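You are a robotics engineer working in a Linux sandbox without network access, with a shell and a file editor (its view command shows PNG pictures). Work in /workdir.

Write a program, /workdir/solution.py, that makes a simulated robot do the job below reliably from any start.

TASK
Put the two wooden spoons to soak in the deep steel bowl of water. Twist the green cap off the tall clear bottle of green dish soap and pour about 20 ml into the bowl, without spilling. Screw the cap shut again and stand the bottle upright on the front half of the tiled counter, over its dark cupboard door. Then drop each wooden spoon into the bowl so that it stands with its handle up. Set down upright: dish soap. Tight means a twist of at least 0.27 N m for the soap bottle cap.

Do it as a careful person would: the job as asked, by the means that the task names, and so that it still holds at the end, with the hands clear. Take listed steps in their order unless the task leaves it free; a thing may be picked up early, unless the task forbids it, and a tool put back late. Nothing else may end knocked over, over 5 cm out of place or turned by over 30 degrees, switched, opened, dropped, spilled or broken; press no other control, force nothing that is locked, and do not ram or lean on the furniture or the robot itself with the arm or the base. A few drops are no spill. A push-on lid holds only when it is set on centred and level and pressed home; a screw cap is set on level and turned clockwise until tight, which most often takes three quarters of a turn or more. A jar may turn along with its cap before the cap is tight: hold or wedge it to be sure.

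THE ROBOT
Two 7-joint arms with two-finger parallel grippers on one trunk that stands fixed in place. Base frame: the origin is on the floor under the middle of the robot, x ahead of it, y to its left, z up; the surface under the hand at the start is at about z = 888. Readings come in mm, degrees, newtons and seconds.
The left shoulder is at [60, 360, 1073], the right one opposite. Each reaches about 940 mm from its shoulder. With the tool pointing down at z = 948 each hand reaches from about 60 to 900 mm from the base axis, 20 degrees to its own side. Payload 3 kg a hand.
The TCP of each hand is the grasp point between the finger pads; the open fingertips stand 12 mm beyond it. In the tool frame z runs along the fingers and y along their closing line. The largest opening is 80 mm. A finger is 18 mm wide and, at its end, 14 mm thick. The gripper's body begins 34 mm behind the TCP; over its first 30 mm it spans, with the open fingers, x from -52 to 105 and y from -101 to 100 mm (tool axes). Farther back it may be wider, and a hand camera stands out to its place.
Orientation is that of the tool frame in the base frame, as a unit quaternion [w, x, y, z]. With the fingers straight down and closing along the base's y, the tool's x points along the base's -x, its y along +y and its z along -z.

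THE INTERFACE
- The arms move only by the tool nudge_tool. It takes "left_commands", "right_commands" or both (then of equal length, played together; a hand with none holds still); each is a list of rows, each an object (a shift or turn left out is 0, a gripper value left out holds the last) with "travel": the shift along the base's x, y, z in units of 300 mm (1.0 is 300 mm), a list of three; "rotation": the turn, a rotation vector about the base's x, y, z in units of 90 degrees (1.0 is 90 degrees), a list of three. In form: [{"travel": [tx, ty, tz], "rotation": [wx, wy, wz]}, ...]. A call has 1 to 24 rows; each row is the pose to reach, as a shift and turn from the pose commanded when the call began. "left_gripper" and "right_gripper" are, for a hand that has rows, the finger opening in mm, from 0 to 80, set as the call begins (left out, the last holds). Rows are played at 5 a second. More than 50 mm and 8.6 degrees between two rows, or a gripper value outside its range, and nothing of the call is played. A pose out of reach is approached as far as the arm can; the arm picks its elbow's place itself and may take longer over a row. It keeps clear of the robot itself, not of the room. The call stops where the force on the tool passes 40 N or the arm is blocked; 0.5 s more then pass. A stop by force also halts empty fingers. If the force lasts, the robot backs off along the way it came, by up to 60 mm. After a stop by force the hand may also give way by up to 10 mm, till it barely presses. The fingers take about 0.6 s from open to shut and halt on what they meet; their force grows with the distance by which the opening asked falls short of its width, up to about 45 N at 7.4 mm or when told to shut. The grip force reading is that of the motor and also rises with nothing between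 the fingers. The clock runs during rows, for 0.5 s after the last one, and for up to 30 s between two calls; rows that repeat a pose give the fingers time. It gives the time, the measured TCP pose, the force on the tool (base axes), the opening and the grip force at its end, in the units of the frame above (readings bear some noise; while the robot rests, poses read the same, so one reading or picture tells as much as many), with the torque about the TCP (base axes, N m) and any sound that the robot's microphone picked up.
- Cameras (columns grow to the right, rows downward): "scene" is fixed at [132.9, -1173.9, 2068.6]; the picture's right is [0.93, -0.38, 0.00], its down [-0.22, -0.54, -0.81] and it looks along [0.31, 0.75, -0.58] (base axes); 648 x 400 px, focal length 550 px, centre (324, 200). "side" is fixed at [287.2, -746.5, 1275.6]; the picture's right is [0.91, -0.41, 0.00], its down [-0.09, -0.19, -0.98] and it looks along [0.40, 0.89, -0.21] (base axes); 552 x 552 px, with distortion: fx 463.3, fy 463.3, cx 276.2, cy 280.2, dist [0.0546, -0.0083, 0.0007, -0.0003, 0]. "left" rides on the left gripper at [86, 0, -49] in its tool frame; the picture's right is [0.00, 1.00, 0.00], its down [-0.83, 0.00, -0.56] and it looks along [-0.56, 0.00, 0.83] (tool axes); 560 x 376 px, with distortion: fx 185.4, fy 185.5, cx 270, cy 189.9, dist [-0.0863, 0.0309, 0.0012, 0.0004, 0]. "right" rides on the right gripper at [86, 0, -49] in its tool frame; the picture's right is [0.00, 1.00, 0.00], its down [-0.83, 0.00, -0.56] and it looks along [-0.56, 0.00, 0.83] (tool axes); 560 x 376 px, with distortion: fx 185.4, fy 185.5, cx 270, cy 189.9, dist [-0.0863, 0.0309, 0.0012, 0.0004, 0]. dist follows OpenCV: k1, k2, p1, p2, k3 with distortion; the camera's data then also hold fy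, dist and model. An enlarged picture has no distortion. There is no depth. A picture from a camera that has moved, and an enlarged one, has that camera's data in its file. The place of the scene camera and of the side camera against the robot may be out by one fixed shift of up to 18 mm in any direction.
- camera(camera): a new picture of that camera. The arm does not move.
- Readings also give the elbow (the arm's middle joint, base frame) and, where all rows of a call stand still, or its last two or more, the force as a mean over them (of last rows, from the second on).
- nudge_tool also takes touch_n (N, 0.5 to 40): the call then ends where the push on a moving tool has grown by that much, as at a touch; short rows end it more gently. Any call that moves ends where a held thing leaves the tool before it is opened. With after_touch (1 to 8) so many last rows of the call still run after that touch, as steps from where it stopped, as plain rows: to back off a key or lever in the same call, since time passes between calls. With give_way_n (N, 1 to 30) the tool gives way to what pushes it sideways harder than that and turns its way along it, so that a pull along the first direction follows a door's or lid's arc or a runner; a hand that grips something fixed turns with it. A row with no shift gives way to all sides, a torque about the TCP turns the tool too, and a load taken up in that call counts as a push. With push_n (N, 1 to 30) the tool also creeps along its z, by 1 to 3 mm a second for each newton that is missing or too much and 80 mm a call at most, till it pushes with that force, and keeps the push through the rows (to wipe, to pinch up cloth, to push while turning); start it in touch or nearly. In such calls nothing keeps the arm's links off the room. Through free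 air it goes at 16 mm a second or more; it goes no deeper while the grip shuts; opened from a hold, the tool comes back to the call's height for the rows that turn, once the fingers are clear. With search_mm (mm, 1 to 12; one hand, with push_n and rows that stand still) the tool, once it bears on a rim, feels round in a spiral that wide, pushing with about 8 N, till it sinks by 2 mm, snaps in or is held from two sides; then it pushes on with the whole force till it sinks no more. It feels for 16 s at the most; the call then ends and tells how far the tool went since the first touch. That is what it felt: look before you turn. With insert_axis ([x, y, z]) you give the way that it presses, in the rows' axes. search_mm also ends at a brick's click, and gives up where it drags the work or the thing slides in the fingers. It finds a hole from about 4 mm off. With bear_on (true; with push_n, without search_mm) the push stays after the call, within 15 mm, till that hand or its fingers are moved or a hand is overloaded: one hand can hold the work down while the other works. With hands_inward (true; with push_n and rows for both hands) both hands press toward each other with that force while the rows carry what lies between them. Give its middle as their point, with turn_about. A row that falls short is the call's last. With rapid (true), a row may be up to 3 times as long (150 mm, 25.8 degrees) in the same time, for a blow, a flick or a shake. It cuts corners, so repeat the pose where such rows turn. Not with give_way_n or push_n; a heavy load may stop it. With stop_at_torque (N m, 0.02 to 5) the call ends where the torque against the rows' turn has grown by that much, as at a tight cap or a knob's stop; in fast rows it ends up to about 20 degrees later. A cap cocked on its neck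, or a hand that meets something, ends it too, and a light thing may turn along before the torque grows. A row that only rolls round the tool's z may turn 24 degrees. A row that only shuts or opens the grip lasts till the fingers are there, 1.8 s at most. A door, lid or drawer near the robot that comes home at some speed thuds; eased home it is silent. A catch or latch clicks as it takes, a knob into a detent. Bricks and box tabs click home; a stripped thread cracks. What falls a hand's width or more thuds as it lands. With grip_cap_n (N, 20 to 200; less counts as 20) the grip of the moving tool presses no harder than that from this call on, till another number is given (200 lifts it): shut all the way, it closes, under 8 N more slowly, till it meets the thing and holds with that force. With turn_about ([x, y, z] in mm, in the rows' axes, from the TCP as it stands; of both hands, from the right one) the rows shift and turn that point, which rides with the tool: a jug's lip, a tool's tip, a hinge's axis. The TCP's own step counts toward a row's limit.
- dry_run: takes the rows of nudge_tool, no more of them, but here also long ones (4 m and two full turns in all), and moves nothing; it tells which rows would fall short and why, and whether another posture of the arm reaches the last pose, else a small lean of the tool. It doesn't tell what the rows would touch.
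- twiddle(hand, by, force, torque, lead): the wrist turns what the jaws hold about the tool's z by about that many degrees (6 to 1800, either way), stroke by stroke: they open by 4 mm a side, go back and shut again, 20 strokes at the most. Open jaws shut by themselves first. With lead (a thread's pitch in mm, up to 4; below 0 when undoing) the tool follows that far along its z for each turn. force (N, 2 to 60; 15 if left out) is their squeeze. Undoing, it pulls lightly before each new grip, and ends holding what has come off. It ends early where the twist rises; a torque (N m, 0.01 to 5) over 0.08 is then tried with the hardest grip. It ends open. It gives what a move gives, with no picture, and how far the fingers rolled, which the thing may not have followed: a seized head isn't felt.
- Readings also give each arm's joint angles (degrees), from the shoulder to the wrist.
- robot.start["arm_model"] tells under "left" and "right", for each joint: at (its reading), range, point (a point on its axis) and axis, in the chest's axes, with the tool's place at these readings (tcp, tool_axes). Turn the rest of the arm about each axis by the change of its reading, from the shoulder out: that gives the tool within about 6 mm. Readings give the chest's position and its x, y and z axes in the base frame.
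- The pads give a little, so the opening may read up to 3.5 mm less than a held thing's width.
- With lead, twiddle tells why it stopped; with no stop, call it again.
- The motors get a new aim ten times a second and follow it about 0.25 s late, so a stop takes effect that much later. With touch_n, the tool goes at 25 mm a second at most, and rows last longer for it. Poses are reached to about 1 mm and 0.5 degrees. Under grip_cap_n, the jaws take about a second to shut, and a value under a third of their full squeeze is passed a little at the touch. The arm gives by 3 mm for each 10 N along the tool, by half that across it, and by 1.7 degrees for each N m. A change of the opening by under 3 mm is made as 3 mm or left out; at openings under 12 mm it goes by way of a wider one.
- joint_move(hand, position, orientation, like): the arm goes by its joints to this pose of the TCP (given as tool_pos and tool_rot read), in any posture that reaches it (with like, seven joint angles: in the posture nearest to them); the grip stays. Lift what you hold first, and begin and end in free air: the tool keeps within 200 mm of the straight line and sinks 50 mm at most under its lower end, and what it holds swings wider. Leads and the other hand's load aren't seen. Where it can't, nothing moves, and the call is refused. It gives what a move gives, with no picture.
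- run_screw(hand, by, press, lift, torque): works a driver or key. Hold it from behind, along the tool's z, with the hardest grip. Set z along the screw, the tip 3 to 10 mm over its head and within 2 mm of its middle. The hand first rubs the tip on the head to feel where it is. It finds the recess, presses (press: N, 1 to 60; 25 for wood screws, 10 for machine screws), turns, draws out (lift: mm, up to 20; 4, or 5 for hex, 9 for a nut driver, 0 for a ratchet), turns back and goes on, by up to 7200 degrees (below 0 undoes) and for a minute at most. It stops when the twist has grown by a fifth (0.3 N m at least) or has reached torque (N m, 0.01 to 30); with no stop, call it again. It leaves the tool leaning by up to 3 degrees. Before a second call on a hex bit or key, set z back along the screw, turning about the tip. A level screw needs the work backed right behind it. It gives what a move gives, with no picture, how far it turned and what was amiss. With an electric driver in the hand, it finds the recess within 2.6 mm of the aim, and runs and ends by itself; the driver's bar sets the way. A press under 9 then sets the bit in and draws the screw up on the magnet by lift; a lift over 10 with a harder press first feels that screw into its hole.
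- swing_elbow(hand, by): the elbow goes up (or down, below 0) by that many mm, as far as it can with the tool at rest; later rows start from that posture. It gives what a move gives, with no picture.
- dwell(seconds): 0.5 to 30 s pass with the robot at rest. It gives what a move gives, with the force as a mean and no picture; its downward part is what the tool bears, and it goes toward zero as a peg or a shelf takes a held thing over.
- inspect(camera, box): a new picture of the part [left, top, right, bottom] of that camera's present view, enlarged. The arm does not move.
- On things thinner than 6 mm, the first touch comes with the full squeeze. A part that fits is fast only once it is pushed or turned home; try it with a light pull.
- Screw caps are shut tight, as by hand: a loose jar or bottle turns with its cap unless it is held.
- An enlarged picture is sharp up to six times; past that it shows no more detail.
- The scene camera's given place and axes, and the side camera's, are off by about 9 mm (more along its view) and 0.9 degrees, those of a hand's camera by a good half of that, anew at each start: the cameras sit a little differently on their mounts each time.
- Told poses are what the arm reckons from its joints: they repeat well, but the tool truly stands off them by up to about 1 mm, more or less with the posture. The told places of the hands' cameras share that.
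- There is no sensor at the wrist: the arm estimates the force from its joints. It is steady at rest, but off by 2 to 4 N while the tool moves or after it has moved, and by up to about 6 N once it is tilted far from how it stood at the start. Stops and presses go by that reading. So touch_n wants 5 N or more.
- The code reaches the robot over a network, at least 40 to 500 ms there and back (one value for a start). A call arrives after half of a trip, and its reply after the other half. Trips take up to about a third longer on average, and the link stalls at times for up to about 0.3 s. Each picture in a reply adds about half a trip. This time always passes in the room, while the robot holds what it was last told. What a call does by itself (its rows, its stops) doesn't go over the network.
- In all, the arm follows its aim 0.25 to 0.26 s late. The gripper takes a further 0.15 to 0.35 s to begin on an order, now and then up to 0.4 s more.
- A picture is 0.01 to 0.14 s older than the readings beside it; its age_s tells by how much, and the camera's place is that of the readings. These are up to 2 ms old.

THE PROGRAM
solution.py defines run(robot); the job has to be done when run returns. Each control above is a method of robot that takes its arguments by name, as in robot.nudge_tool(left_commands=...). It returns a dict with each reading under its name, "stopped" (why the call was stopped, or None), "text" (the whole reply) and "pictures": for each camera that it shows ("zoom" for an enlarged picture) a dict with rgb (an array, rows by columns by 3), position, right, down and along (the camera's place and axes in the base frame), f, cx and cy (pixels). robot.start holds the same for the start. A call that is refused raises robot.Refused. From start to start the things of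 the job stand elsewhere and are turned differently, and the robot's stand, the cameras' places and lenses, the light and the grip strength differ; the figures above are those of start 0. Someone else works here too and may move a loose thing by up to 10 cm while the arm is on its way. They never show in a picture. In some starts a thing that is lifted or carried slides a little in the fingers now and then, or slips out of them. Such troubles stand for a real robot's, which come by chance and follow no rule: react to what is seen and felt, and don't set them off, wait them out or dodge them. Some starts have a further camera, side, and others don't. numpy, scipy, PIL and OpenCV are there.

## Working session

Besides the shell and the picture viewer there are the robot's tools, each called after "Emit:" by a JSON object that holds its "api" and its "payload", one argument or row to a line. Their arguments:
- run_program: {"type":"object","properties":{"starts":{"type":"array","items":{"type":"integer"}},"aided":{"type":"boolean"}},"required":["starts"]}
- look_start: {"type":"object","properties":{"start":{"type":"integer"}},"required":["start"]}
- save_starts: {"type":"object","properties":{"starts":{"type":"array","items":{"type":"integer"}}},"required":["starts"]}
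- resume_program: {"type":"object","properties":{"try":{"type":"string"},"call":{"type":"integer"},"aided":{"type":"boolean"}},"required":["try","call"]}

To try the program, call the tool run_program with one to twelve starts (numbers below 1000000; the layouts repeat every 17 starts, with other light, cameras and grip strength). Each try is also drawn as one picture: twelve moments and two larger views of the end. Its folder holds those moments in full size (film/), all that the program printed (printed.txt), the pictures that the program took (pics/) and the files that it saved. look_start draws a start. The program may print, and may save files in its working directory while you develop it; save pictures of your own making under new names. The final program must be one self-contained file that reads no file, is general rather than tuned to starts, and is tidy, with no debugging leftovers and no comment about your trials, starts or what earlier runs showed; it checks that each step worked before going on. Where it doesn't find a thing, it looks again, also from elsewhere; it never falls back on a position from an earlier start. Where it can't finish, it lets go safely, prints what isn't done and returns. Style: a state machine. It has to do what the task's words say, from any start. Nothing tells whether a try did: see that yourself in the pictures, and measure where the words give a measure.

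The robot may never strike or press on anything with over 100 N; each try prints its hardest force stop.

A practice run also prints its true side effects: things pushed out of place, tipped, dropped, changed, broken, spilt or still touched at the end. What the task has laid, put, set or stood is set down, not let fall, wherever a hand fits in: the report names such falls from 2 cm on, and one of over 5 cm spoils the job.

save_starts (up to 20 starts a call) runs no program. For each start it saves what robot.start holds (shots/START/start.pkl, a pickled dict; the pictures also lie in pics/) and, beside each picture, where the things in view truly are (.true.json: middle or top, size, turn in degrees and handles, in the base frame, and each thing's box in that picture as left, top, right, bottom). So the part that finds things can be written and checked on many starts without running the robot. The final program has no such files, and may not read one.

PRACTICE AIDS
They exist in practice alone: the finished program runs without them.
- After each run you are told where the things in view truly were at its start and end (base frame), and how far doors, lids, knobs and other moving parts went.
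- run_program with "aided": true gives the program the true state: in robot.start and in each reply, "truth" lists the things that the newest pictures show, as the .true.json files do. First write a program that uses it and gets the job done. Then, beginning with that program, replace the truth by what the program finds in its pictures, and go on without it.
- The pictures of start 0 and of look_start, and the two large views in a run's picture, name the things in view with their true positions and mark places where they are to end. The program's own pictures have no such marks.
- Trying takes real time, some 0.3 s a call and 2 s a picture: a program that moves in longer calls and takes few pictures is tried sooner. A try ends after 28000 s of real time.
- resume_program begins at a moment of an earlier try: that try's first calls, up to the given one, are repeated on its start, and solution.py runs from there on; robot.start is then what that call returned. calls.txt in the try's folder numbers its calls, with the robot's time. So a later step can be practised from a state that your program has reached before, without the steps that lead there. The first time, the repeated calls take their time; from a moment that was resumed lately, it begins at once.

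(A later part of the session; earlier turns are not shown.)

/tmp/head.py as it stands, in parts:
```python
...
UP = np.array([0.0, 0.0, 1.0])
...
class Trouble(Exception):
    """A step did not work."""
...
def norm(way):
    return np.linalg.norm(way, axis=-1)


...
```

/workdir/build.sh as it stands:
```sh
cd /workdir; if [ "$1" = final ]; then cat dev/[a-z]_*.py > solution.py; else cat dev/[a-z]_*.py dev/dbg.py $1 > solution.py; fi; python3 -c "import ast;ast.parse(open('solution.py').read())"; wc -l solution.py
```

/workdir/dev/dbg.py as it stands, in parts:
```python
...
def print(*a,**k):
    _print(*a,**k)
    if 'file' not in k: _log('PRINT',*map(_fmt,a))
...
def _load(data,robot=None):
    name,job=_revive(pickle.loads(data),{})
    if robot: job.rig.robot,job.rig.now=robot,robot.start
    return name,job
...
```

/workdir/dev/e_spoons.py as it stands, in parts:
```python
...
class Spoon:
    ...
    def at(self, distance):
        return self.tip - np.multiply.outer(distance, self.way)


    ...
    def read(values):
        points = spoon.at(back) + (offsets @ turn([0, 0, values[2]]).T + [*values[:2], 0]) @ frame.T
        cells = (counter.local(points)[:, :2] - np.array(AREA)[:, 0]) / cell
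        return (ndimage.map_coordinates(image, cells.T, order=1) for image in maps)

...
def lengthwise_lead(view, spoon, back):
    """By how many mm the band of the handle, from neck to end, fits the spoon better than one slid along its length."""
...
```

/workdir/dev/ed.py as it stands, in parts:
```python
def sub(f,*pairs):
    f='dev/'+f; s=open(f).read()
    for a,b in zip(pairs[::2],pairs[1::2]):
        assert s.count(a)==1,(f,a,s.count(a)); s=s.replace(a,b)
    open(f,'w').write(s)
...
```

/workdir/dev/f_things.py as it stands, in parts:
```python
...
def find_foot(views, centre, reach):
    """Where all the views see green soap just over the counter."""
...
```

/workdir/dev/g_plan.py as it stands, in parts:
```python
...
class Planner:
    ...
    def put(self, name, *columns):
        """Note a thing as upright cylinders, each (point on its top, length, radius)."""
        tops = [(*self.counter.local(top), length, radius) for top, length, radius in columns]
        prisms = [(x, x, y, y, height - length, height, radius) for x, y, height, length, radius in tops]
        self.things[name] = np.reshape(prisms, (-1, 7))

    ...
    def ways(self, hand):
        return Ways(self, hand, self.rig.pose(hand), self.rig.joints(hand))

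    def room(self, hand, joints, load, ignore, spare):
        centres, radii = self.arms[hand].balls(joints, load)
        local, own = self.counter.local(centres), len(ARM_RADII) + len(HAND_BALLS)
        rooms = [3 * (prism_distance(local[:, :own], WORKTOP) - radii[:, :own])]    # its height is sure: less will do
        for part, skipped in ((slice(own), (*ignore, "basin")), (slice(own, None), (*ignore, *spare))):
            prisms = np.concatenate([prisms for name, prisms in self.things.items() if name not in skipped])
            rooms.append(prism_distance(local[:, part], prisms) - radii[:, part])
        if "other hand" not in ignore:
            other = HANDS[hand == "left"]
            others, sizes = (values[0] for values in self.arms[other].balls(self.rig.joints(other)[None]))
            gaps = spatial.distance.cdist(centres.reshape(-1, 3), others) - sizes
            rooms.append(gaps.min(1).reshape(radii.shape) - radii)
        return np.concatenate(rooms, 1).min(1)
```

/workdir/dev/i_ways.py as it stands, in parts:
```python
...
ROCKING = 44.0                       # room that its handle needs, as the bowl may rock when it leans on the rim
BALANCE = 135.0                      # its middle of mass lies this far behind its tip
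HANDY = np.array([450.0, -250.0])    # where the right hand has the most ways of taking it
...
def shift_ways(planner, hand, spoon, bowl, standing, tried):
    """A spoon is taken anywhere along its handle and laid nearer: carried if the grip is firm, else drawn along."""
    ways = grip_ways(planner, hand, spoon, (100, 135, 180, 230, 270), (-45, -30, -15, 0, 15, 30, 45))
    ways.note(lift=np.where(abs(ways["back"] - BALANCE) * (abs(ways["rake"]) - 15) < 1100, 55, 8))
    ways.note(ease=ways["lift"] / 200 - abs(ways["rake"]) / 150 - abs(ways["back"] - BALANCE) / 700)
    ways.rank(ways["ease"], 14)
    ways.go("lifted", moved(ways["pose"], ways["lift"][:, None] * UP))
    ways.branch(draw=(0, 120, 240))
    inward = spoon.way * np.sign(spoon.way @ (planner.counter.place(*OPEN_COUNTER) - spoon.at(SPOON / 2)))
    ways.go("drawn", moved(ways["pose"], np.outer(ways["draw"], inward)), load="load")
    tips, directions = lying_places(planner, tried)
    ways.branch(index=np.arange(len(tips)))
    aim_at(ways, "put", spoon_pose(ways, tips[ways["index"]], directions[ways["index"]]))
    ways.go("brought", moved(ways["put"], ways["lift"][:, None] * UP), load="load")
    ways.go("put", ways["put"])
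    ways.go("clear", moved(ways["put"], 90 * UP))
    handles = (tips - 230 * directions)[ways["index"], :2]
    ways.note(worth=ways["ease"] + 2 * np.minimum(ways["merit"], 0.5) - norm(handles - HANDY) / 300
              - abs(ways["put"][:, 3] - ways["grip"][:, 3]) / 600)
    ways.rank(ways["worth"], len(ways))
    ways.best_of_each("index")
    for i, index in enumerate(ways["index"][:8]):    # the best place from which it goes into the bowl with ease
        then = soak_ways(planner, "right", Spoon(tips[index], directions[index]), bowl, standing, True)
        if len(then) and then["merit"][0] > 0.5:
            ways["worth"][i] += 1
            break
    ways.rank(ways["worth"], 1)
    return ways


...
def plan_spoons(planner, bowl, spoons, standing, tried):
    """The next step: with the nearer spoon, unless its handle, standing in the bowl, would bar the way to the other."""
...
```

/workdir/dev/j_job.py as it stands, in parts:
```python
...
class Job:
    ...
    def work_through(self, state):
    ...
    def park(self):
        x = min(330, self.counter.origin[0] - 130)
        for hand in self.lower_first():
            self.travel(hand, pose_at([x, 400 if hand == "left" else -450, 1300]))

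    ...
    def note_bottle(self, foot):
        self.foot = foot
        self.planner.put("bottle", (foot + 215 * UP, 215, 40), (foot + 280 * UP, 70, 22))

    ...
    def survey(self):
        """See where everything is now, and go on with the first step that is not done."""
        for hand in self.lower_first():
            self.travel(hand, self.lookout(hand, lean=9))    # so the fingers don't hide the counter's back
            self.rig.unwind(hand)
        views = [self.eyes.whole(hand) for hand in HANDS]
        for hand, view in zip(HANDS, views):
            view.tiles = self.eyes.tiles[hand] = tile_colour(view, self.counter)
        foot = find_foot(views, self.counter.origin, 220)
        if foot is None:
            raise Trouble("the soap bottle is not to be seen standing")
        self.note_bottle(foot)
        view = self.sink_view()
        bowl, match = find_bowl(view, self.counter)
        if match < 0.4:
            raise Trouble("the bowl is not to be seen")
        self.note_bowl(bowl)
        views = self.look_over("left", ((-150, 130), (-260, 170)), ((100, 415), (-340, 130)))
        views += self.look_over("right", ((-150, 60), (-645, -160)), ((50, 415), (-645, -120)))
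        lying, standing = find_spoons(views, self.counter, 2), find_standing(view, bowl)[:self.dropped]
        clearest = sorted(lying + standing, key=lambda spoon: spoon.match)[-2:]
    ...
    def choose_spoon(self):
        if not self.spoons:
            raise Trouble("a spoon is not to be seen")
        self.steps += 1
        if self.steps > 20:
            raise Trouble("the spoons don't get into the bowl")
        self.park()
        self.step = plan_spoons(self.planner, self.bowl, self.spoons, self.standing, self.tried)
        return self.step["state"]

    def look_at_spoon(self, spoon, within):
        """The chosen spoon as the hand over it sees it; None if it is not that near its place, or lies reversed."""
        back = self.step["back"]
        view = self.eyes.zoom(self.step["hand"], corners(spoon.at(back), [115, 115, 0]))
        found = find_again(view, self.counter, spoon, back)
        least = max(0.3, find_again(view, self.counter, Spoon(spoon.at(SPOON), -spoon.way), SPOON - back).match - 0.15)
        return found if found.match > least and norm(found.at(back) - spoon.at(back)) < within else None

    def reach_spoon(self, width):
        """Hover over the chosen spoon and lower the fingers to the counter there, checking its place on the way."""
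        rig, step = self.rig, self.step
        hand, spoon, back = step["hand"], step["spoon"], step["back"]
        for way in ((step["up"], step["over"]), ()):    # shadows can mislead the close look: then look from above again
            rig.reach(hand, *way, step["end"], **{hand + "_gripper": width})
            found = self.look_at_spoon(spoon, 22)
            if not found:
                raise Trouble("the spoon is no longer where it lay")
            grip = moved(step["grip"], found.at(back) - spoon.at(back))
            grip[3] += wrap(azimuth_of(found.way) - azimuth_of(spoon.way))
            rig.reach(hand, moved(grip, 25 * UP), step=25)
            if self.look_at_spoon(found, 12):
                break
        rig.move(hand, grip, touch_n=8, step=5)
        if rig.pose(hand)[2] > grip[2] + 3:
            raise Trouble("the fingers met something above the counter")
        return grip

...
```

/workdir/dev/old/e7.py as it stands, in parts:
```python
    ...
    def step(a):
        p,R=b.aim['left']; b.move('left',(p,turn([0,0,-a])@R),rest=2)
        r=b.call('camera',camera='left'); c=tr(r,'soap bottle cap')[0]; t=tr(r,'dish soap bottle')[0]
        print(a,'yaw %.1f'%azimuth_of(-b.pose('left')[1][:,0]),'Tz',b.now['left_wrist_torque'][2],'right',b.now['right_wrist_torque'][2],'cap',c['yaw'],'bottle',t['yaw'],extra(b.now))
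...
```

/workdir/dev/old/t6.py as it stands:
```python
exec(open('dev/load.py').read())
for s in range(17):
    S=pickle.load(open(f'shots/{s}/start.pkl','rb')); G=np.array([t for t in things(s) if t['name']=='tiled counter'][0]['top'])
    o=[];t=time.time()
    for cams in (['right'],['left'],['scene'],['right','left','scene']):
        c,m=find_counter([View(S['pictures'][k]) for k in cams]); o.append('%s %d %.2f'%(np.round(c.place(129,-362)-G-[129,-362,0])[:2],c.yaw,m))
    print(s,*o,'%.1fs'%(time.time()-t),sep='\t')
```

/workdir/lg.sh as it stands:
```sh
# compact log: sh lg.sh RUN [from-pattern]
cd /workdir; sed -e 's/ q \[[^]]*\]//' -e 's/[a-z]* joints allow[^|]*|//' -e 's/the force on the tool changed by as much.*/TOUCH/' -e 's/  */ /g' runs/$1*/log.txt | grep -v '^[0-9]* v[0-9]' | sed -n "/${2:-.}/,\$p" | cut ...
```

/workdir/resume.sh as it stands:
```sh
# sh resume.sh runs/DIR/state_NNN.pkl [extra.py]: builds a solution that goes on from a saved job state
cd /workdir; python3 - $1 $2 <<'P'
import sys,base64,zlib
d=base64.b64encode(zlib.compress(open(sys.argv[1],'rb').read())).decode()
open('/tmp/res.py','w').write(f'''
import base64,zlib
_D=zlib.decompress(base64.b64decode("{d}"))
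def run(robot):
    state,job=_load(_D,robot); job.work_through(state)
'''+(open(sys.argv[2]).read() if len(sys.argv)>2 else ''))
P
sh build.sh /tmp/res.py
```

```bash
cd /workdir && cat dev/ed.py dev/t5.py dev/t6.py /tmp/sq.py; sed -n 1,12p runs/051_start370007/printed.txt
```

```text
def sub(f,*pairs):
    f='dev/'+f; s=open(f).read()
    for a,b in zip(pairs[::2],pairs[1::2]):
        assert s.count(a)==1,(f,a,s.count(a)); s=s.replace(a,b)
    open(f,'w').write(s)
def cut(f,start,end,new):
    f='dev/'+f; s=open(f).read(); a=s.index(start); b=s.index(end,a) if end else len(s); open(f,'w').write(s[:a]+new+s[b:])
exec(open('dev/fake.py').read())
for n in map(int,sys.argv[1:]) if len(sys.argv)>1 else range(17):
    C,rig,P,bowl,spoons,B=scene(n); P.put_spoons('flat spoons',spoons); foot,az=plan_work(P,bowl,spoons)
    P.put("bottle", (foot + 215 * UP, 215, 40), (foot + 280 * UP, 70, 22))
    for o in HANDS: rig.reach(o,pose_at([min(330,C.origin[0]-130), 400 if o == "left" else -450, 1300]))
    line=f'L{n} G{C.origin[:2]} foot{C.local(foot)[:2]}'; tried=[]; standing=[]; t=time.time()
    for k in range(7):
        if not spoons: break
        try: w=plan_spoons(P,bowl,spoons,standing,tried); state,sp,h=w['state'],w['spoon'],w['hand']
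        except Trouble as e: line+='\n   FAIL'; break
        spoons=[s for s in spoons if s is not sp]
        line+=f"\n   {state[:5]} {h[0]} {C.local(sp.at(149.5))[:2].round()} {azimuth_of(sp.way):.0f} m{w['merit']:.2f} d{w['back']} f{w['flip']} r{w['rake']}"
        if state=='soak_spoon':
            line+=f" s{w['side']} g{w['gap']}"; standing.append(leaning_spoon(bowl,w['side'],-30)); tried=[]
        elif state=='shift_spoon':
            tried.append(sp); tip=w['put'][:3]+axes_of(w['put'])@w['tip']; spoons.append(Spoon(tip,heading(w['put'][3]-90*(1-w['flip'])))); line+=f" lift{w['lift']} draw{w['draw']}"
        else:
            c=sp.at(w['back'])+(w['drawn']-w['grip'])[:3]*0.85; d=sp.at(50)-c; d/=norm(d); spoons.append(Spoon(sp.at(50)+50*d,d))
    print(line,' %.0fs'%(time.time()-t),flush=True)
exec(open('dev/fake.py').read())
rng=np.random.default_rng(int(sys.argv[1]))
for n in list(range(17)):
    C,rig,P,bowl,spoons,B=scene(n); P.put_spoons('flat spoons',spoons); foot,az=plan_work(P,bowl,spoons)
    P.put("bottle", (foot + 215 * UP, 215, 40), (foot + 280 * UP, 70, 22)); P.put_spoons('flat spoons',[])
    for o in HANDS: rig.reach(o,pose_at([min(330,C.origin[0]-130), 400 if o == "left" else -450, 1300]))
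    near,far=sorted(spoons,key=lambda s:s.at(150)[0])
    for rep in range(2):
        P.put_spoons('flat spoons',[]); P.put_spoons('standing spoons',[])
        for _ in range(200):
            s=Spoon(far.tip+heading(rng.uniform(0,360))*rng.uniform(40,100),far.way); l=C.local(spoon_balls(s.tip,s.way)[:,:3])
            if (inside(l[:,0],l[:,1],TILES,10)&~inside(l[:,0],l[:,1],SINK,10)).all() and prism_distance(l,np.concatenate(list(P.things.values()))).min()>20: break
        else: continue
        left=[s]; tried=[]; standing=[leaning_spoon(bowl,rng.choice([45,60,75,105]),-35)]; line=''
        for k in range(6):
            if not left: break
            try: w=plan_spoons(P,bowl,left,standing,tried); state,sp,h=w['state'],w['spoon'],w['hand']
            except Trouble as e: line+=' FAIL'; break
            line+=f" {state[:3]}-{h[0]}{w['merit']:.2f}"; left=[]
            if state=='shift_spoon':
                tried.append(sp); tip=w['put'][:3]+axes_of(w['put'])@w['tip']; left=[Spoon(tip,heading(w['put'][3]-90*(1-w['flip'])))]
            elif state=='nudge_spoon':
                c=sp.at(w['back'])+(w['drawn']-w['grip'])[:3]*0.85; d=sp.at(50)-c; d/=norm(d); left=[Spoon(sp.at(50)+50*d,d)]
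        print(f'L{n}',C.local(s.at(150))[:2].round(),round(azimuth_of(s.way)),'st',round(azimuth_of(-standing[0].way)),line,'LEFT' if left else '',flush=True)
import sys,re
def rd(f):
    out={}
    for l in open(f):
        if l.startswith('L'): k=l.split()[0]; out[k]=''
        else:
            w=l.split(); m=re.search(r' m([\d.]+)',l); s=re.search(r' s(\d+) g(\d+)',l)
            out[k]+=f" {w[0][:3]}-{w[1] if len(w)>1 else ''}{m[1] if m else ''}"+(f"(s{s[1]}g{s[2]})" if s else '')
    return out
R=[rd(f) for f in sys.argv[1:]]
for k in R[0]:
    for i,r in enumerate(R): print(k if i==0 else '   ',r.get(k))
soak spoon: the spoon is no longer where it lay
Done, with 19 ml of soap.
```

View /workdir/runs/051_start370007/film.png

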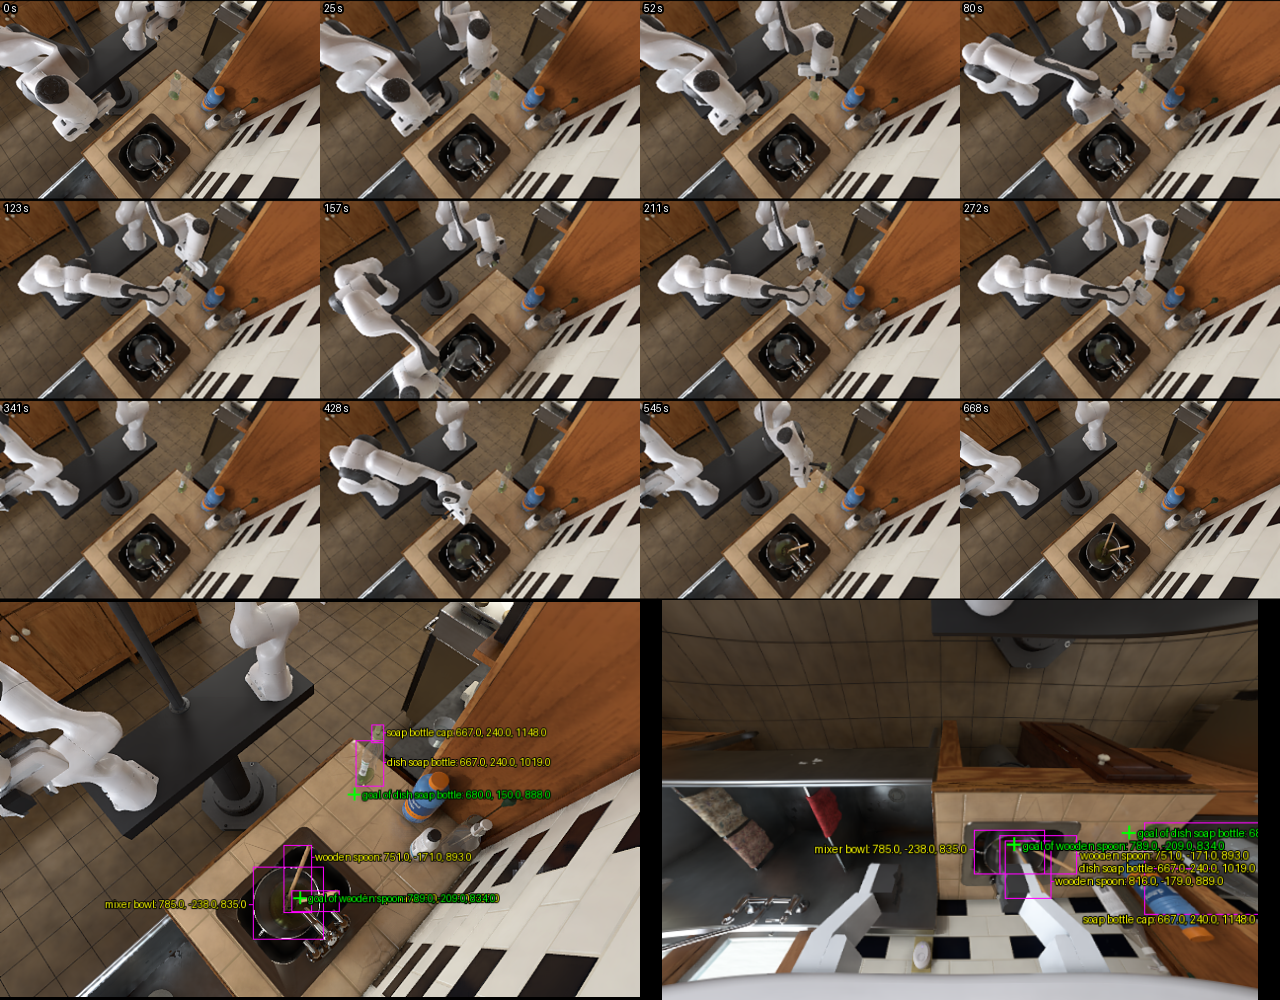

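```bash
cd /workdir && python3 - <<'E'
exec(open('dev/ed.py').read())
sub('j_job.py',
'''    def look_at_spoon(self, spoon, within):
        """The chosen spoon as the hand over it sees it; None if it is not that near its place, or lies reversed."""
''','''    def look_at_spoon(self, spoon, within, lead):
        """The chosen spoon as the hand over it sees it; None if it is off its place, reversed, or slid lengthwise."""
''',
'''        return found if found.match > least and norm(found.at(back) - spoon.at(back)) < within else None
''','''        in_place = found.match > least and norm(found.at(back) - spoon.at(back)) < within
        return found if in_place and lengthwise_lead(view, found, back) > lead else None
''',
'self.look_at_spoon(spoon, 22)','self.look_at_spoon(spoon, within=22, lead=-3)',
'self.look_at_spoon(found, 12)','self.look_at_spoon(found, within=12, lead=1.5)',
'''        foot = find_foot(views, self.counter.origin, 220)
        if foot is None:
            raise Trouble("the soap bottle is not to be seen standing")
        self.note_bottle(foot)
''','''        self.foot = find_foot(views, self.counter.origin, 220)
        if self.foot is None:
            raise Trouble("the soap bottle is not to be seen standing")
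        self.note_bottle(self.foot)
''',
'''        self.park()
        self.step = plan_spoons(''','''        self.park()
        self.planner.put("berth", (self.foot + 290 * UP, 290, BERTH))
        self.step = plan_spoons(''')
sub('g_plan.py','(slice(own), (*ignore, "basin"))','(slice(own), (*ignore, "basin", "berth"))')
sub('i_ways.py','''BALANCE = 135.0 ''','''BERTH = 65.0                         # a spoon that is swung round keeps this far from the bottle's axis
BALANCE = 135.0 ''',
'''np.outer(ways["draw"], inward)), load="load")''','''np.outer(ways["draw"], inward)), load="load", spare=("berth",))''')
E
cat > /tmp/a.py <<'E'
import re
L=[l.split() for l in open('runs/051_start370007/calls.txt') if l[0].isdigit()]
t=0;o=[]
for n,tt,_,name in (l[:4] for l in L):
    if int(n)>140: o.append('%s:%s%.1f'%(n,{'nudge_tool':'','inspect':'I','camera':'C','joint_move':'J'}.get(name,name),float(tt)-t))
    t=float(tt)
print(' '.join(o))
E
python3 /tmp/a.py; grep -n "self.foot" dev/j_job.py | wc -l
(python3 dev/t5.py > /tmp/t5_old.txt 2>&1 &) ; sed 's/(foot + 280 \* UP, 70, 22))/(foot + 280 * UP, 70, 22)); P.put("berth",(foot+290*UP,290,BERTH))/' dev/t5.py > dev/t5b.py; sed 's/(foot + 280 \* UP, 70, 22))/(foot + 280 * UP, 70, 22)); P.put("berth",(foot+290*UP,290,BERTH))/' dev/t6.py > dev/t6b.py; timeout 570 python3 dev/t5b.py > /tmp/t5_new.txt 2>&1; python3 /tmp/sq.py /tmp/t5_old.txt /tmp/t5_new.txt
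```

```text
141:I1.2 142:I0.7 143:I0.7 144:I0.8 145:7.5 146:4.4 147:11.0 148:I0.6 149:2.9 150:I0.5 151:2.9 152:I0.5 153:3.2 154:2.4 155:4.3 156:4.1 157:C0.5 158:C0.7 159:I0.8 160:I1.2 161:I0.7 162:I0.8 163:I0.7 164:7.9 165:3.9 166:12.3 167:I0.5 168:3.0 169:I0.4 170:3.6 171:2.0 172:2.2 173:5.0 174:4.4 175:3.4 176:2.2 177:2.0 178:2.3 179:4.6 180:4.1 181:C0.5 182:C0.7 183:I0.9 184:I1.1 185:I0.8 186:I0.7 187:I0.7 188:8.1 189:3.9 190:10.6 191:I0.4 192:3.0 193:I0.5 194:3.4 195:2.2 196:2.4 197:5.0 198:3.2 199:7.9 200:2.8 201:2.0 202:2.0 203:2.2 204:3.8 205:J2.2 206:4.1 207:C0.5 208:C0.7 209:I0.9 210:I1.3 211:I0.7 212:I0.8 213:I0.7 214:7.8 215:4.1 216:9.4 217:3.2 218:I0.5 219:3.3 220:I0.6 221:3.5 222:2.0 223:2.2 224:4.3 225:3.5 226:1.7 227:2.0 228:2.4 229:4.4 230:J2.5 231:3.9 232:C0.5 233:C0.7 234:I0.9 235:I1.2 236:I0.8 237:I0.7 238:I0.7 239:8.3 240:3.9 241:7.2 242:I0.5 243:3.0 244:I0.5 245:3.2 246:2.2 247:2.2 248:4.9 249:5.3 250:2.8 251:1.8 252:2.0 253:2.2 254:4.7 255:J1.9 256:4.0 257:C0.5 258:C0.7 259:I0.9 260:I1.3 261:I0.7 262:I0.8 263:I0.8 264:6.9 265:3.9
21
L0  soa-r1.00(s60g20) shi-l0.24 soa-r0.70(s105g20)
     soa-r1.00(s60g20) shi-l0.24 soa-r0.70(s105g20)
L1  soa-r0.65(s60g20) shi-l0.53 soa-r0.70(s105g20)
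     soa-r0.65(s60g20) shi-l0.53 soa-r0.70(s105g20)
L2  soa-r1.00(s60g20) shi-l0.76 soa-r1.00(s90g20)
     soa-r1.00(s60g20) shi-l0.77 soa-r1.00(s90g20)
L3  soa-r1.00(s60g20) shi-r0.63 soa-r0.60(s90g20)
     soa-r1.00(s60g20) shi-r0.63 soa-r0.60(s90g20)
L4  shi-l1.00 soa-r1.00(s60g50) shi-l1.00 shi-r0.88 soa-r0.54(s60g20)
     shi-l1.00 soa-r1.00(s60g50) shi-l0.27 soa-r0.97(s75g20)
L5  shi-l1.00 soa-r0.70(s60g20) shi-l1.00 soa-r0.25(s105g20)
     shi-l1.00 soa-r0.70(s60g20) shi-l1.00 soa-r0.25(s105g20)
L6  nud-r0.22 soa-r0.95(s90g20) soa-r0.66(s60g20)
     nud-r0.22 soa-r0.95(s90g20) soa-r0.66(s60g20)
L7  soa-r0.86(s60g20) shi-r0.53 soa-r0.70(s105g20)
     soa-r0.86(s60g20) shi-r0.53 soa-r0.70(s105g20)
L8  soa-r0.97(s60g20) shi-r0.37 soa-r1.00(s90g20)
     soa-r0.97(s60g20) shi-r0.37 soa-r1.00(s90g20)
L9  shi-l0.97 soa-r1.00(s60g20) shi-r0.97 soa-r0.60(s90g20)
     shi-l0.97 soa-r1.00(s60g20) shi-r0.97 soa-r0.60(s90g20)
L10  soa-r0.88(s60g50) shi-l0.53 soa-r0.70(s105g20)
     soa-r0.88(s60g50) shi-l0.53 soa-r0.70(s105g20)
L11  soa-r0.53(s60g20) shi-l1.00 soa-r0.76(s75g20)
     soa-r0.53(s60g20) shi-l1.00 soa-r0.76(s75g20)
L12  shi-l1.00 soa-r0.60(s60g20) shi-l0.43 soa-r0.60(s90g20)
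     shi-l1.00 soa-r0.60(s60g20) shi-l0.43 soa-r0.60(s90g20)
L13  shi-l1.00 soa-r0.50(s60g50) shi-l0.44 soa-r0.59(s120g20)
     shi-l1.00 soa-r0.47(s60g50) shi-l0.44 soa-r0.59(s120g20)
L14  soa-r0.99(s60g20) shi-r0.63 shi-r0.63 soa-r1.00(s75g20)
     soa-r0.99(s60g20) shi-r0.63 shi-r0.63 soa-r1.00(s75g20)
L15  shi-l1.00 soa-r0.60(s60g20) shi-l0.24 soa-r0.60(s90g20)
     shi-l1.00 soa-r0.60(s60g20) shi-l0.24 soa-r0.60(s90g20)
```

```bash
cd /workdir && sed -i 's/if int(n)>140/if int(n)<=140/' /tmp/a.py && python3 /tmp/a.py; sed -i 's/370007/370002/' /tmp/a.py && python3 /tmp/a.py; timeout 500 python3 dev/t6b.py 5 2>&1 | tee /tmp/t6b.txt
```

```text
1:C0.4 2:3.3 3:2.2 4:dwell1.4 5:I0.6 6:2.5 7:dwell1.6 8:I0.4 9:4.2 10:2.6 11:dwell1.6 12:I0.5 13:2.4 14:dwell1.6 15:I0.4 16:C1.7 17:3.4 18:2.2 19:C0.5 20:C0.7 21:I1.0 22:I1.3 23:I0.7 24:I0.7 25:I0.7 26:7.5 27:I0.6 28:I0.8 29:2.3 30:2.5 31:I0.5 32:2.4 33:1.7 34:4.0 35:2.2 36:1.8 37:1.9 38:2.3 39:4.9 40:I0.5 41:I0.8 42:4.6 43:3.2 44:I0.4 45:2.3 46:I0.5 47:2.5 48:2.0 49:I0.5 50:2.2 51:2.4 52:I0.5 53:2.5 54:twiddle24.3 55:I0.5 56:2.2 57:5.1 58:1.2 59:1.4 60:dwell2.6 61:I0.4 62:1.7 63:dwell2.5 64:I0.5 65:1.7 66:dwell2.4 67:I0.5 68:5.5 69:1.8 70:I0.4 71:3.1 72:I0.4 73:4.3 74:5.1 75:2.7 76:I0.5 77:3.5 78:I0.5 79:2.0 80:dwell2.5 81:I0.6 82:5.6 83:1.8 84:I0.5 85:2.7 86:I0.6 87:4.2 88:5.0 89:2.9 90:I0.5 91:3.7 92:I0.5 93:1.9 94:dwell2.5 95:I0.6 96:5.4 97:1.8 98:I0.4 99:3.2 100:I0.5 101:4.1 102:5.1 103:2.6 104:I0.5 105:3.5 106:I0.5 107:1.9 108:dwell2.6 109:I0.5 110:5.1 111:1.9 112:2.1 113:twiddle18.9 114:2.0 115:2.1 116:2.2 117:2.1 118:2.0 119:2.6 120:5.1 121:I0.4 122:2.1 123:2.4 124:I0.5 125:2.5 126:1.6 127:1.4 128:2.2 129:2.2 130:2.0 131:2.2 132:2.0 133:I0.5 134:5.5 135:1.2 136:3.0 137:J1.6 138:C0.5 139:C0.7 140:I0.9
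1:C0.1 2:3.6 3:2.0 4:dwell1.2 5:I0.1 6:1.9 7:dwell1.1 8:I0.2 9:3.9 10:2.3 11:dwell1.1 12:I0.1 13:2.1 14:dwell1.2 15:I0.1 16:C1.4 17:2.8 18:1.9 19:C0.1 20:C0.2 21:I0.4 22:I0.8 23:I0.2 24:I0.2 25:I0.2 26:8.5 27:I0.1 28:I0.2 29:4.1 30:I0.1 31:1.8 32:2.0 33:I0.2 34:1.7 35:1.2 36:4.7 37:1.8 38:1.9 39:1.6 40:1.7 41:1.8 42:3.7 43:I0.2 44:I0.2 45:4.1 46:2.9 47:I0.1 48:1.7 49:I0.2 50:1.9 51:1.8 52:I0.2 53:1.5 54:2.1 55:I0.1 56:1.9 57:twiddle22.8 58:I0.2 59:1.7 60:4.8 61:1.0 62:1.1 63:dwell2.1 64:I0.1 65:1.2 66:dwell2.1 67:I0.2 68:1.1 69:dwell2.1 70:I0.2 71:4.9 72:1.4 73:I0.2 74:2.5 75:I0.1 76:4.0 77:4.6 78:2.2 79:I0.2 80:3.1 81:I0.1 82:1.6 83:dwell2.2 84:I0.1 85:4.8 86:1.4 87:I0.1 88:2.3 89:I0.1 90:5.9 91:4.6 92:2.3 93:I0.1 94:6.1 95:I0.1 96:1.3 97:dwell2.1 98:I0.1 99:4.8 100:1.5 101:I0.1 102:2.5 103:I0.1 104:3.7 105:4.6 106:2.5 107:I0.1 108:3.2 109:I0.1 110:1.3 111:dwell2.1 112:I0.1 113:4.8 114:1.4 115:2.2 116:twiddle18.3 117:1.4 118:1.5 119:1.8 120:1.6 121:1.7 122:2.2 123:4.2 124:I0.1 125:1.5 126:2.1 127:I0.1 128:2.0 129:1.2 130:1.1 131:1.8 132:1.5 133:1.6 134:1.9 135:1.6 136:I0.2 137:4.8 138:0.9 139:2.6 140:C0.2
L0 [ 266. -170.] -3 st 59  shi-r0.02 soa-r0.70 
L0 [227. -45.] -3 st 78  nud-l0.25 soa-r0.27 
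L1 [112. -71.] -171 st 41  shi-l0.50 soa-r0.70 
L1 [ 128. -158.] -171 st 41  shi-l0.86 soa-r0.70 
L2 [137. -55.] 175 st 41  shi-r0.53 soa-r0.70 
L2 [147. -91.] 175 st 114  shi-l0.53 soa-r0.70 
L3 [ 214. -101.] 1 st 114  shi-l0.25 soa-r0.60 
L3 [ 177. -158.] 1 st 59  shi-l0.30 soa-r0.60 
L4 [202. -35.] -5 st 114  shi-l0.30 shi-l0.98 shi-l0.54 soa-r0.76 
L4 [ 259. -127.] -5 st 114  shi-l0.50 shi-l0.54 soa-r0.76 
L5 [ 182. -116.] -12 st 78  shi-l0.98 soa-r0.77 
L5 [ 147. -108.] -12 st 59  shi-r0.63 soa-r0.60 
L6 [ 299. -197.] -77 st 114  soa-r0.72 
L6 [ 316. -267.] -77 st 41  soa-r0.64 
L7 [ 142. -138.] 178 st 59  shi-l1.00 soa-r0.67 
L7 [126. -94.] 178 st 78  shi-r0.85 soa-r0.72 
L8 [ 58. -64.] -114 st 59  shi-l1.00 soa-r1.00 
L8 [ 61. -39.] -114 st 114  shi-l0.51 soa-r1.00 
L9 [240. -69.] -177 st 41  shi-l0.41 soa-r0.70 
L9 [ 188. -109.] -177 st 41  shi-l0.53 soa-r0.70 
L10 [159. -62.] -176 st 41  shi-l0.38 soa-r0.70 
L10 [128. -47.] -176 st 41  shi-l0.21 soa-r0.70 
L11 [ 105. -128.] 179 st 114  shi-l0.37 soa-r0.76 
L11 [  98. -163.] 179 st 78  shi-l0.30 soa-r0.60 
L12 [226. -81.] -17 st 78  shi-l0.33 soa-r0.70 
L12 [ 132. -140.] -17 st 114  shi-r0.40 soa-r0.60 
L13 [ 81. -62.] -129 st 78  shi-l0.72 soa-r0.70 
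L13 [ 69. -69.] -129 st 114  shi-l0.26 soa-r0.66 
L14 [ 138. -115.] 14 st 59  shi-l1.00 soa-r0.45 
L14 [251. -68.] 14 st 78  shi-l0.64 shi-l0.88 soa-r0.60 
L15 [ 84. -26.] 85 st 114  shi-l0.56 shi-r0.63 soa-r0.60 
L15 [94. 18.] 85 st 59  shi-l0.15 soa-r0.60 
L16 [94. 30.] 97 st 59  shi-l0.76 soa-r0.63 
L16 [120.   7.] 97 st 78  shi-l0.12 soa-r0.70 
```

```bash
cd /workdir && cat > /tmp/x.py <<'E'
def run(robot):
    state,job=_load(_D,robot); job.rig.yaw['left']=180.
    print('close look', job.look_at_spoon(job.step['spoon'],12,1.5))
    job.step['up']=job.step['over']=job.step['end']
    job.work_through(state)
E
sh resume.sh runs/052_start370008/state_172.pkl /tmp/x.py; rm -f log.txt
```

```text
1872 solution.py
```

Emit:
{"api": "resume_program", "payload": {
  "try": "051_start370008",
  "call": 176,
  "aided": true
}}

```text
start 370008: the program ran to its end; ended at 568 s after 70 calls; force stops 0; side effects: none; picture: runs/055_start370008/film.png
truly, at the start (base frame, mm): dish soap bottle middle [681.0, 251.0, 1019.0], turned 175.0 degrees; mixer bowl middle [788.0, -137.0, 835.0], turned -90.0 degrees; tiled counter top [680.0, 250.0, 888.0], turned -90.0 degrees; wooden spoon middle [596.0, -235.0, 896.0], turned 103.0 degrees; wooden spoon middle [826.0, 122.0, 896.0], turned 1.0 degrees; soap bottle cap middle [681.0, 251.0, 1148.0], turned 175.0 degrees
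truly, at the end (base frame, mm): dish soap bottle middle [659.0, 306.0, 1019.0], turned 80.0 degrees; mixer bowl middle [785.0, -138.0, 835.0], turned -88.0 degrees; tiled counter top [680.0, 250.0, 888.0], turned -90.0 degrees; wooden spoon middle [805.0, -73.0, 889.0], turned -116.0 degrees; wooden spoon middle [762.0, -69.0, 893.0], turned -79.0 degrees; soap bottle cap middle [659.0, 306.0, 1148.0], turned 128.0 degrees
truly, parts that move: hand sink cold tap turns from 0 (shut) to 90 (open) degrees: 0 at the start, 0 to 0 on the way, 0 at the end; hand sink hot tap turns from 0 (shut) to 90 (open) degrees: 0 at the start, 0 to 0 on the way, 0 at the end; hand soap pump slides from 0 (shut) to 13 (open) mm: -0 at the start, -0 to -0 on the way, -0 at the end; microwave timer dial turns from 0 (shut) to 300 (open) degrees: 0 at the start, 0 to 0 on the way, 0 at the end
close look None
shift spoon: the spoon is no longer where it lay
Done, with 19 ml of soap.
```

```bash
cd /workdir && sh lg.sh 055 . 170 | grep -v "find_bowl\|find_foot" | head -90; sh build.sh; rm -f log.txt
```

```text
 truth ('bottle', ([659, 306, 1019], 80, 0)) ('bottle', ([1060, 328, 1008], 170, 0)) ('r bowl', ([785, -138, 835], -88, 9)) ('spoon', ([808, -75, 889], -121, 58)) ('spoon
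 find_again Spoon[833. 131.1 894. ] az 1 p -0 m 0.48 0.5s
 find_again Spoon[833. 131.1 894. ] az -180 p -0 m 0.33 0.4s
PRINT close look None
===== shift_spoon 1
2 t402 nudge l6 {'left_gripper': 45.0} [ 802.4 123.3 1014.5 180.2 -29.9] F [ 0.2 -1.3 -0.2] w 44.8 
 find_again Spoon[833. 131.5 894. ] az 1 p -0 m 0.40 0.5s
 find_again Spoon[833. 131.3 894. ] az -179 p -0 m 0.13 0.4s
PRINT shift spoon: the spoon is no longer where it lay
===== free_hands 3
4 t405 nudge l3 {'left_gripper': 80.0} [ 802.3 123.2 1014.3 180.2 -29.9] F [ 0. -1.3 -0.1] w 79.7 
5 t407 nudge l7 [ 756.9 122.9 1092.5 180. -30.1] F [-0.8 -1.5 -0.3] w 79.7 
===== survey 5
6 t412 nudge l20 [ 659.7 195.1 1190.1 315.2 -0.7] F [-0.9 -0.6 0.7] w 79.7 
7 t414 nudge l8 [ 626.2 218.7 1223. 359.7 8.9] F [ 0.2 -1.5 0.5] w 79.7 
8 t418 nudge r16 [ 623.5 -89.8 1223.3 -0.5 9.3] F [ 0. -0.1 -1.9] w 50.2 
9 t420 joint r0 {'position': [623.5, -89.8, 1223.3], 'orientation': [0.081, 0.004, 0.997, -0.001], 'like': [15.6, -17.8, 7.9, 98.8, 2.5, 98.8, 23.5]} [ 623.2 -89.4 1223.3
 find_spoons (Spoon[921.6 128.6 894. ] az 0 p -0 m 0.79) 2.3s
 find_standing (Spoon[814. -69. 891.2] az -117 p 59 m 0.54) 1.5s
===== choose_spoon 16
17 t431 nudge l13 [ 330.2 400. 1299.3 360.1 0.2] F [ 0.4 -1.2 0.6] w 79.7 
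18 t435 nudge r16 [ 329.6 -449.6 1299.7 -0. 0.2] F [-2.1 -0.3 -1.5] w 50.2 
 plan_spoons state=shift_spoon hand=left spoon=Spoon[921.6 128.6 894. ] az 0 p -0 m 0.79 merit=0.45 back=270 flip=-1 rake=0 lift=55 draw=0 put=[ 588.1 -195.9 901.5 269.4 
===== shift_spoon 18
19 t453 nudge l20 {'left_gripper': 45.0} [ 595. 175.4 1160.1 211. -0.2] F [-0.9 -1.3 -0.6] w 44.8 
20 t456 nudge l10 {'left_gripper': 45.0} [ 801.5 129.1 1010.9 180.2 -0. ] F [-0.5 -1.4 0.3] w 44.8 
 truth ('bottle', ([1060, 328, 1008], 170, 0))
 find_again Spoon[915. 134.2 894. ] az 2 p -0 m 0.58 0.4s
 find_again Spoon[921.4 132.7 894. ] az 177 p -0 m 0.34 0.4s
22 t459 nudge l5 [794.2 130.8 927.2 181.3 0.1] F [-1. 0.1 0.3] w 44.8 
 find_again Spoon[913.9 134.4 894. ] az 2 p -0 m 0.64 0.4s
 find_again Spoon[915. 132.9 894. ] az -179 p -0 m 0.29 0.4s
24 t462 nudge l7 {'touch_n': 8} [794.6 131.3 901.1 181.8 0.1] F [ 0.6 -0.8 0.4] w 44.8 
25 t464 nudge l3 {'left_gripper': 0.0} [794.8 130.8 901.3 181.8 0.1] F [-0.2 -0.9 -0.3] w 11.3 
 truth ('spoon', ([913, 134, 896], 2, 2))
26 t466 nudge l6 [794.1 131.3 955.9 181.8 0.1] F [ 0. -0.4 -0.4] w 11.3 
 truth ('spoon', ([912, 135, 950], 2, 2))
27 t470 nudge l18 [ 588. -196.6 956.6 268.9 -0. ] F [ 0.9 -0.7 0.4] w 11.3 
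 truth ('spoon', ([591, -78, 951], 89, 2))
28 t474 nudge l8 {'touch_n': 6} [ 588.2 -195.2 902.2 269.8 -0.2] F [ 0. -1. 0.2] w 11.3 
 truth ('spoon', ([589, -77, 897], 90, 2))
29 t475 nudge l3 {'left_gripper': 17.3} [ 588.4 -195.2 901.8 269.8 -0.2] F [-0.3 -1. 0. ] w 17.3 
 truth ('spoon', ([589, -77, 896], 90, 0))
30 t477 nudge l3 {'left_gripper': 40.0} [ 588.4 -195.2 901.8 269.8 -0.2] F [-0.6 -1.1 0.1] w 40.5 
31 t479 nudge l7 [ 588.2 -195.6 991. 269.4 -0.2] F [-0.5 -0.8 -0.4] w 40.5 
===== survey 31
32 t483 nudge l16 [ 626.3 219. 1223.5 360.2 8.9] F [ 0.2 -0.8 0.4] w 40.5 
33 t487 joint l0 {'position': [626.3, 219.0, 1223.5], 'orientation': [0.078, -0.002, 0.997, 0.002], 'like': [13.6, -20.6, 6.8, 98.8, 2.4, 101.6, 20.5]} [ 625.9 219.2 1223
34 t491 nudge r16 [ 623.6 -91.3 1223.7 -0.2 8.7] F [ 0.5 0.3 -2.4] w 50.2 
 find_spoons (Spoon[593.1 -76.2 894. ] az 89 p -0 m 0.78) 2.5s
 find_standing (Spoon[818.6 -63.8 898.8] az -110 p 63 m 0.44) 1.6s
===== choose_spoon 41
42 t502 nudge r16 [ 329.6 -449.8 1298.9 0.1 0.1] F [-0.8 1. -1.4] w 50.2 
43 t506 nudge l13 [ 329.6 400.1 1299.8 360. 0.1] F [-0.1 -0.6 -1. ] w 40.5 
 plan_spoons state=soak_spoon hand=right spoon=Spoon[593.1 -76.2 894. ] az 89 p -0 m 0.78 merit=0.31 back=250 flip=-1 rake=12 side=90 gap=20 2.0s
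===== soak_spoon 43
44 t512 nudge r15 {'right_gripper': 45.0} [ 591.9 -176.1 1013.7 -90.6 -11.9] F [ 0.9 -1.1 -1.8] w 45.4 
 find_again Spoon[590.8 -75.7 894. ] az 90 p -0 m 0.73 0.4s
 find_again Spoon[590.8 -76.2 894. ] az -91 p -0 m 0.40 0.4s
46 t515 nudge r5 [ 590.2 -176.6 927.5 -90.6 -11.9] F [-0.9 -2.1 -0.9] w 45.4 
 find_again Spoon[591.7 -73.3 894. ] az 90 p -0 m 0.52 0.4s
 find_again Spoon[592.3 -75.8 894. ] az -90 p -0 m 0.22 0.4s
48 t518 nudge r6 {'touch_n': 8} [ 590.8 -176.9 903.8 -90. -11.9] F [-0.5 -2.1 -1.6] w 45.4 
49 t520 nudge r3 {'right_gripper': 0.0} [ 590.8 -177. 903.9 -90. -11.9] F [-0.5 -2. -1.7] w 11.1 
 truth ('spoon', ([590, -77, 896], 90, 2))
50 t522 nudge r6 [ 589.8 -176.1 962.3 -90. -12.3] F [ 0.8 -0.7 -2.3] w 11.1 
 truth ('spoon', ([589, -76, 955], 90, 2))
51 t526 nudge r20 [ 674.2 -114.1 1148.8 0.7 19.3] F [-0.5 -0.3 -2.9] w 11.1 
 truth ('spoon', ([593, -115, 1090], -179, 31))
52 t531 nudge r16 [ 762.6 -47. 1208. 99.9 51.7] F [-1. -4.2 -2.1] w 11.1 
 truth ('spoon', ([769, -84, 1114], -80, 63))
53 t536 nudge r8 {'touch_n': 8} [ 761.7 -46.7 1105.4 99.8 51.6] F [-0.4 -3.8 -2. ] w 11.1 
 truth ('spoon', ([768, -84, 1012], -80, 63))
54 t538 nudge r9 {'touch_n': 5} [ 762.2 -47.5 1075.6 99.8 52.2] F [-0.6 -1.2 -0.1] w 11.1 
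 truth ('spoon', ([768, -84, 982], -80, 64))
55 t540 nudge r3 {'right_gripper': 17.1} [ 762.2 -47.5 1075.7 99.8 52.2] F [-0.6 -1.3 0.5] w 17.0 
 truth ('spoon', ([805, -73, 889], -116, 58)) ('spoon', ([762, -69, 893], -79, 57))
56 t542 nudge r3 {'right_gripper': 50.0} [ 762.2 -47.5 1075.7 99.8 52.2] F [-0.6 -1.5 0.2] w 50.2 
57 t544 nudge r6 [ 771.2 -102.5 1119. 99.8 52.2] F [ 0. -3.4 -1.1] w 50.2 
===== survey 57
58 t548 nudge r18 [ 623.6 -89.8 1222.7 -0. 9.2] F [-0.2 -0.5 -3.9] w 50.2 
59 t550 joint r0 {'position': [623.6, -89.8, 1222.7], 'orientation': [0.08, 0.0, 0.997, -0.002], 'like': [15.6, -17.8, 7.9, 98.8, 2.5, 98.8, 23.5]} [ 623.7 -90. 1222.7 -0
60 t553 nudge l13 [ 626.4 219.3 1223.5 360. 8.7] F [-0.6 -0.8 0.1] w 40.5 
61 t554 joint l0 {'position': [626.4, 219.3, 1223.5], 'orientation': [0.076, 0.0, 0.997, -0.002], 'like': [13.6, -20.6, 6.8, 98.8, 2.4, 101.6, 20.5]} [ 626.3 219.5 1223.5
 find_spoons () 1.4s
 find_standing (Spoon[803.2 -68. 887. ] az -118 p 57 m 0.44, Spoon[769.2 -45.6 904.5] az -45 p 62 m 0.25) 1.5s
===== park_hands 68
69 t565 nudge r16 [ 329.7 -450.2 1300.2 0. 0. ] F [-1. -1.4 -2.7] w 50.2 
70 t568 nudge l13 [ 329.4 399.6 1299.8 360. -0.1] F [ 0.3 -0.3 0.3] w 40.5 
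PRINT Done, with 19 ml of soap.
1862 solution.py
```

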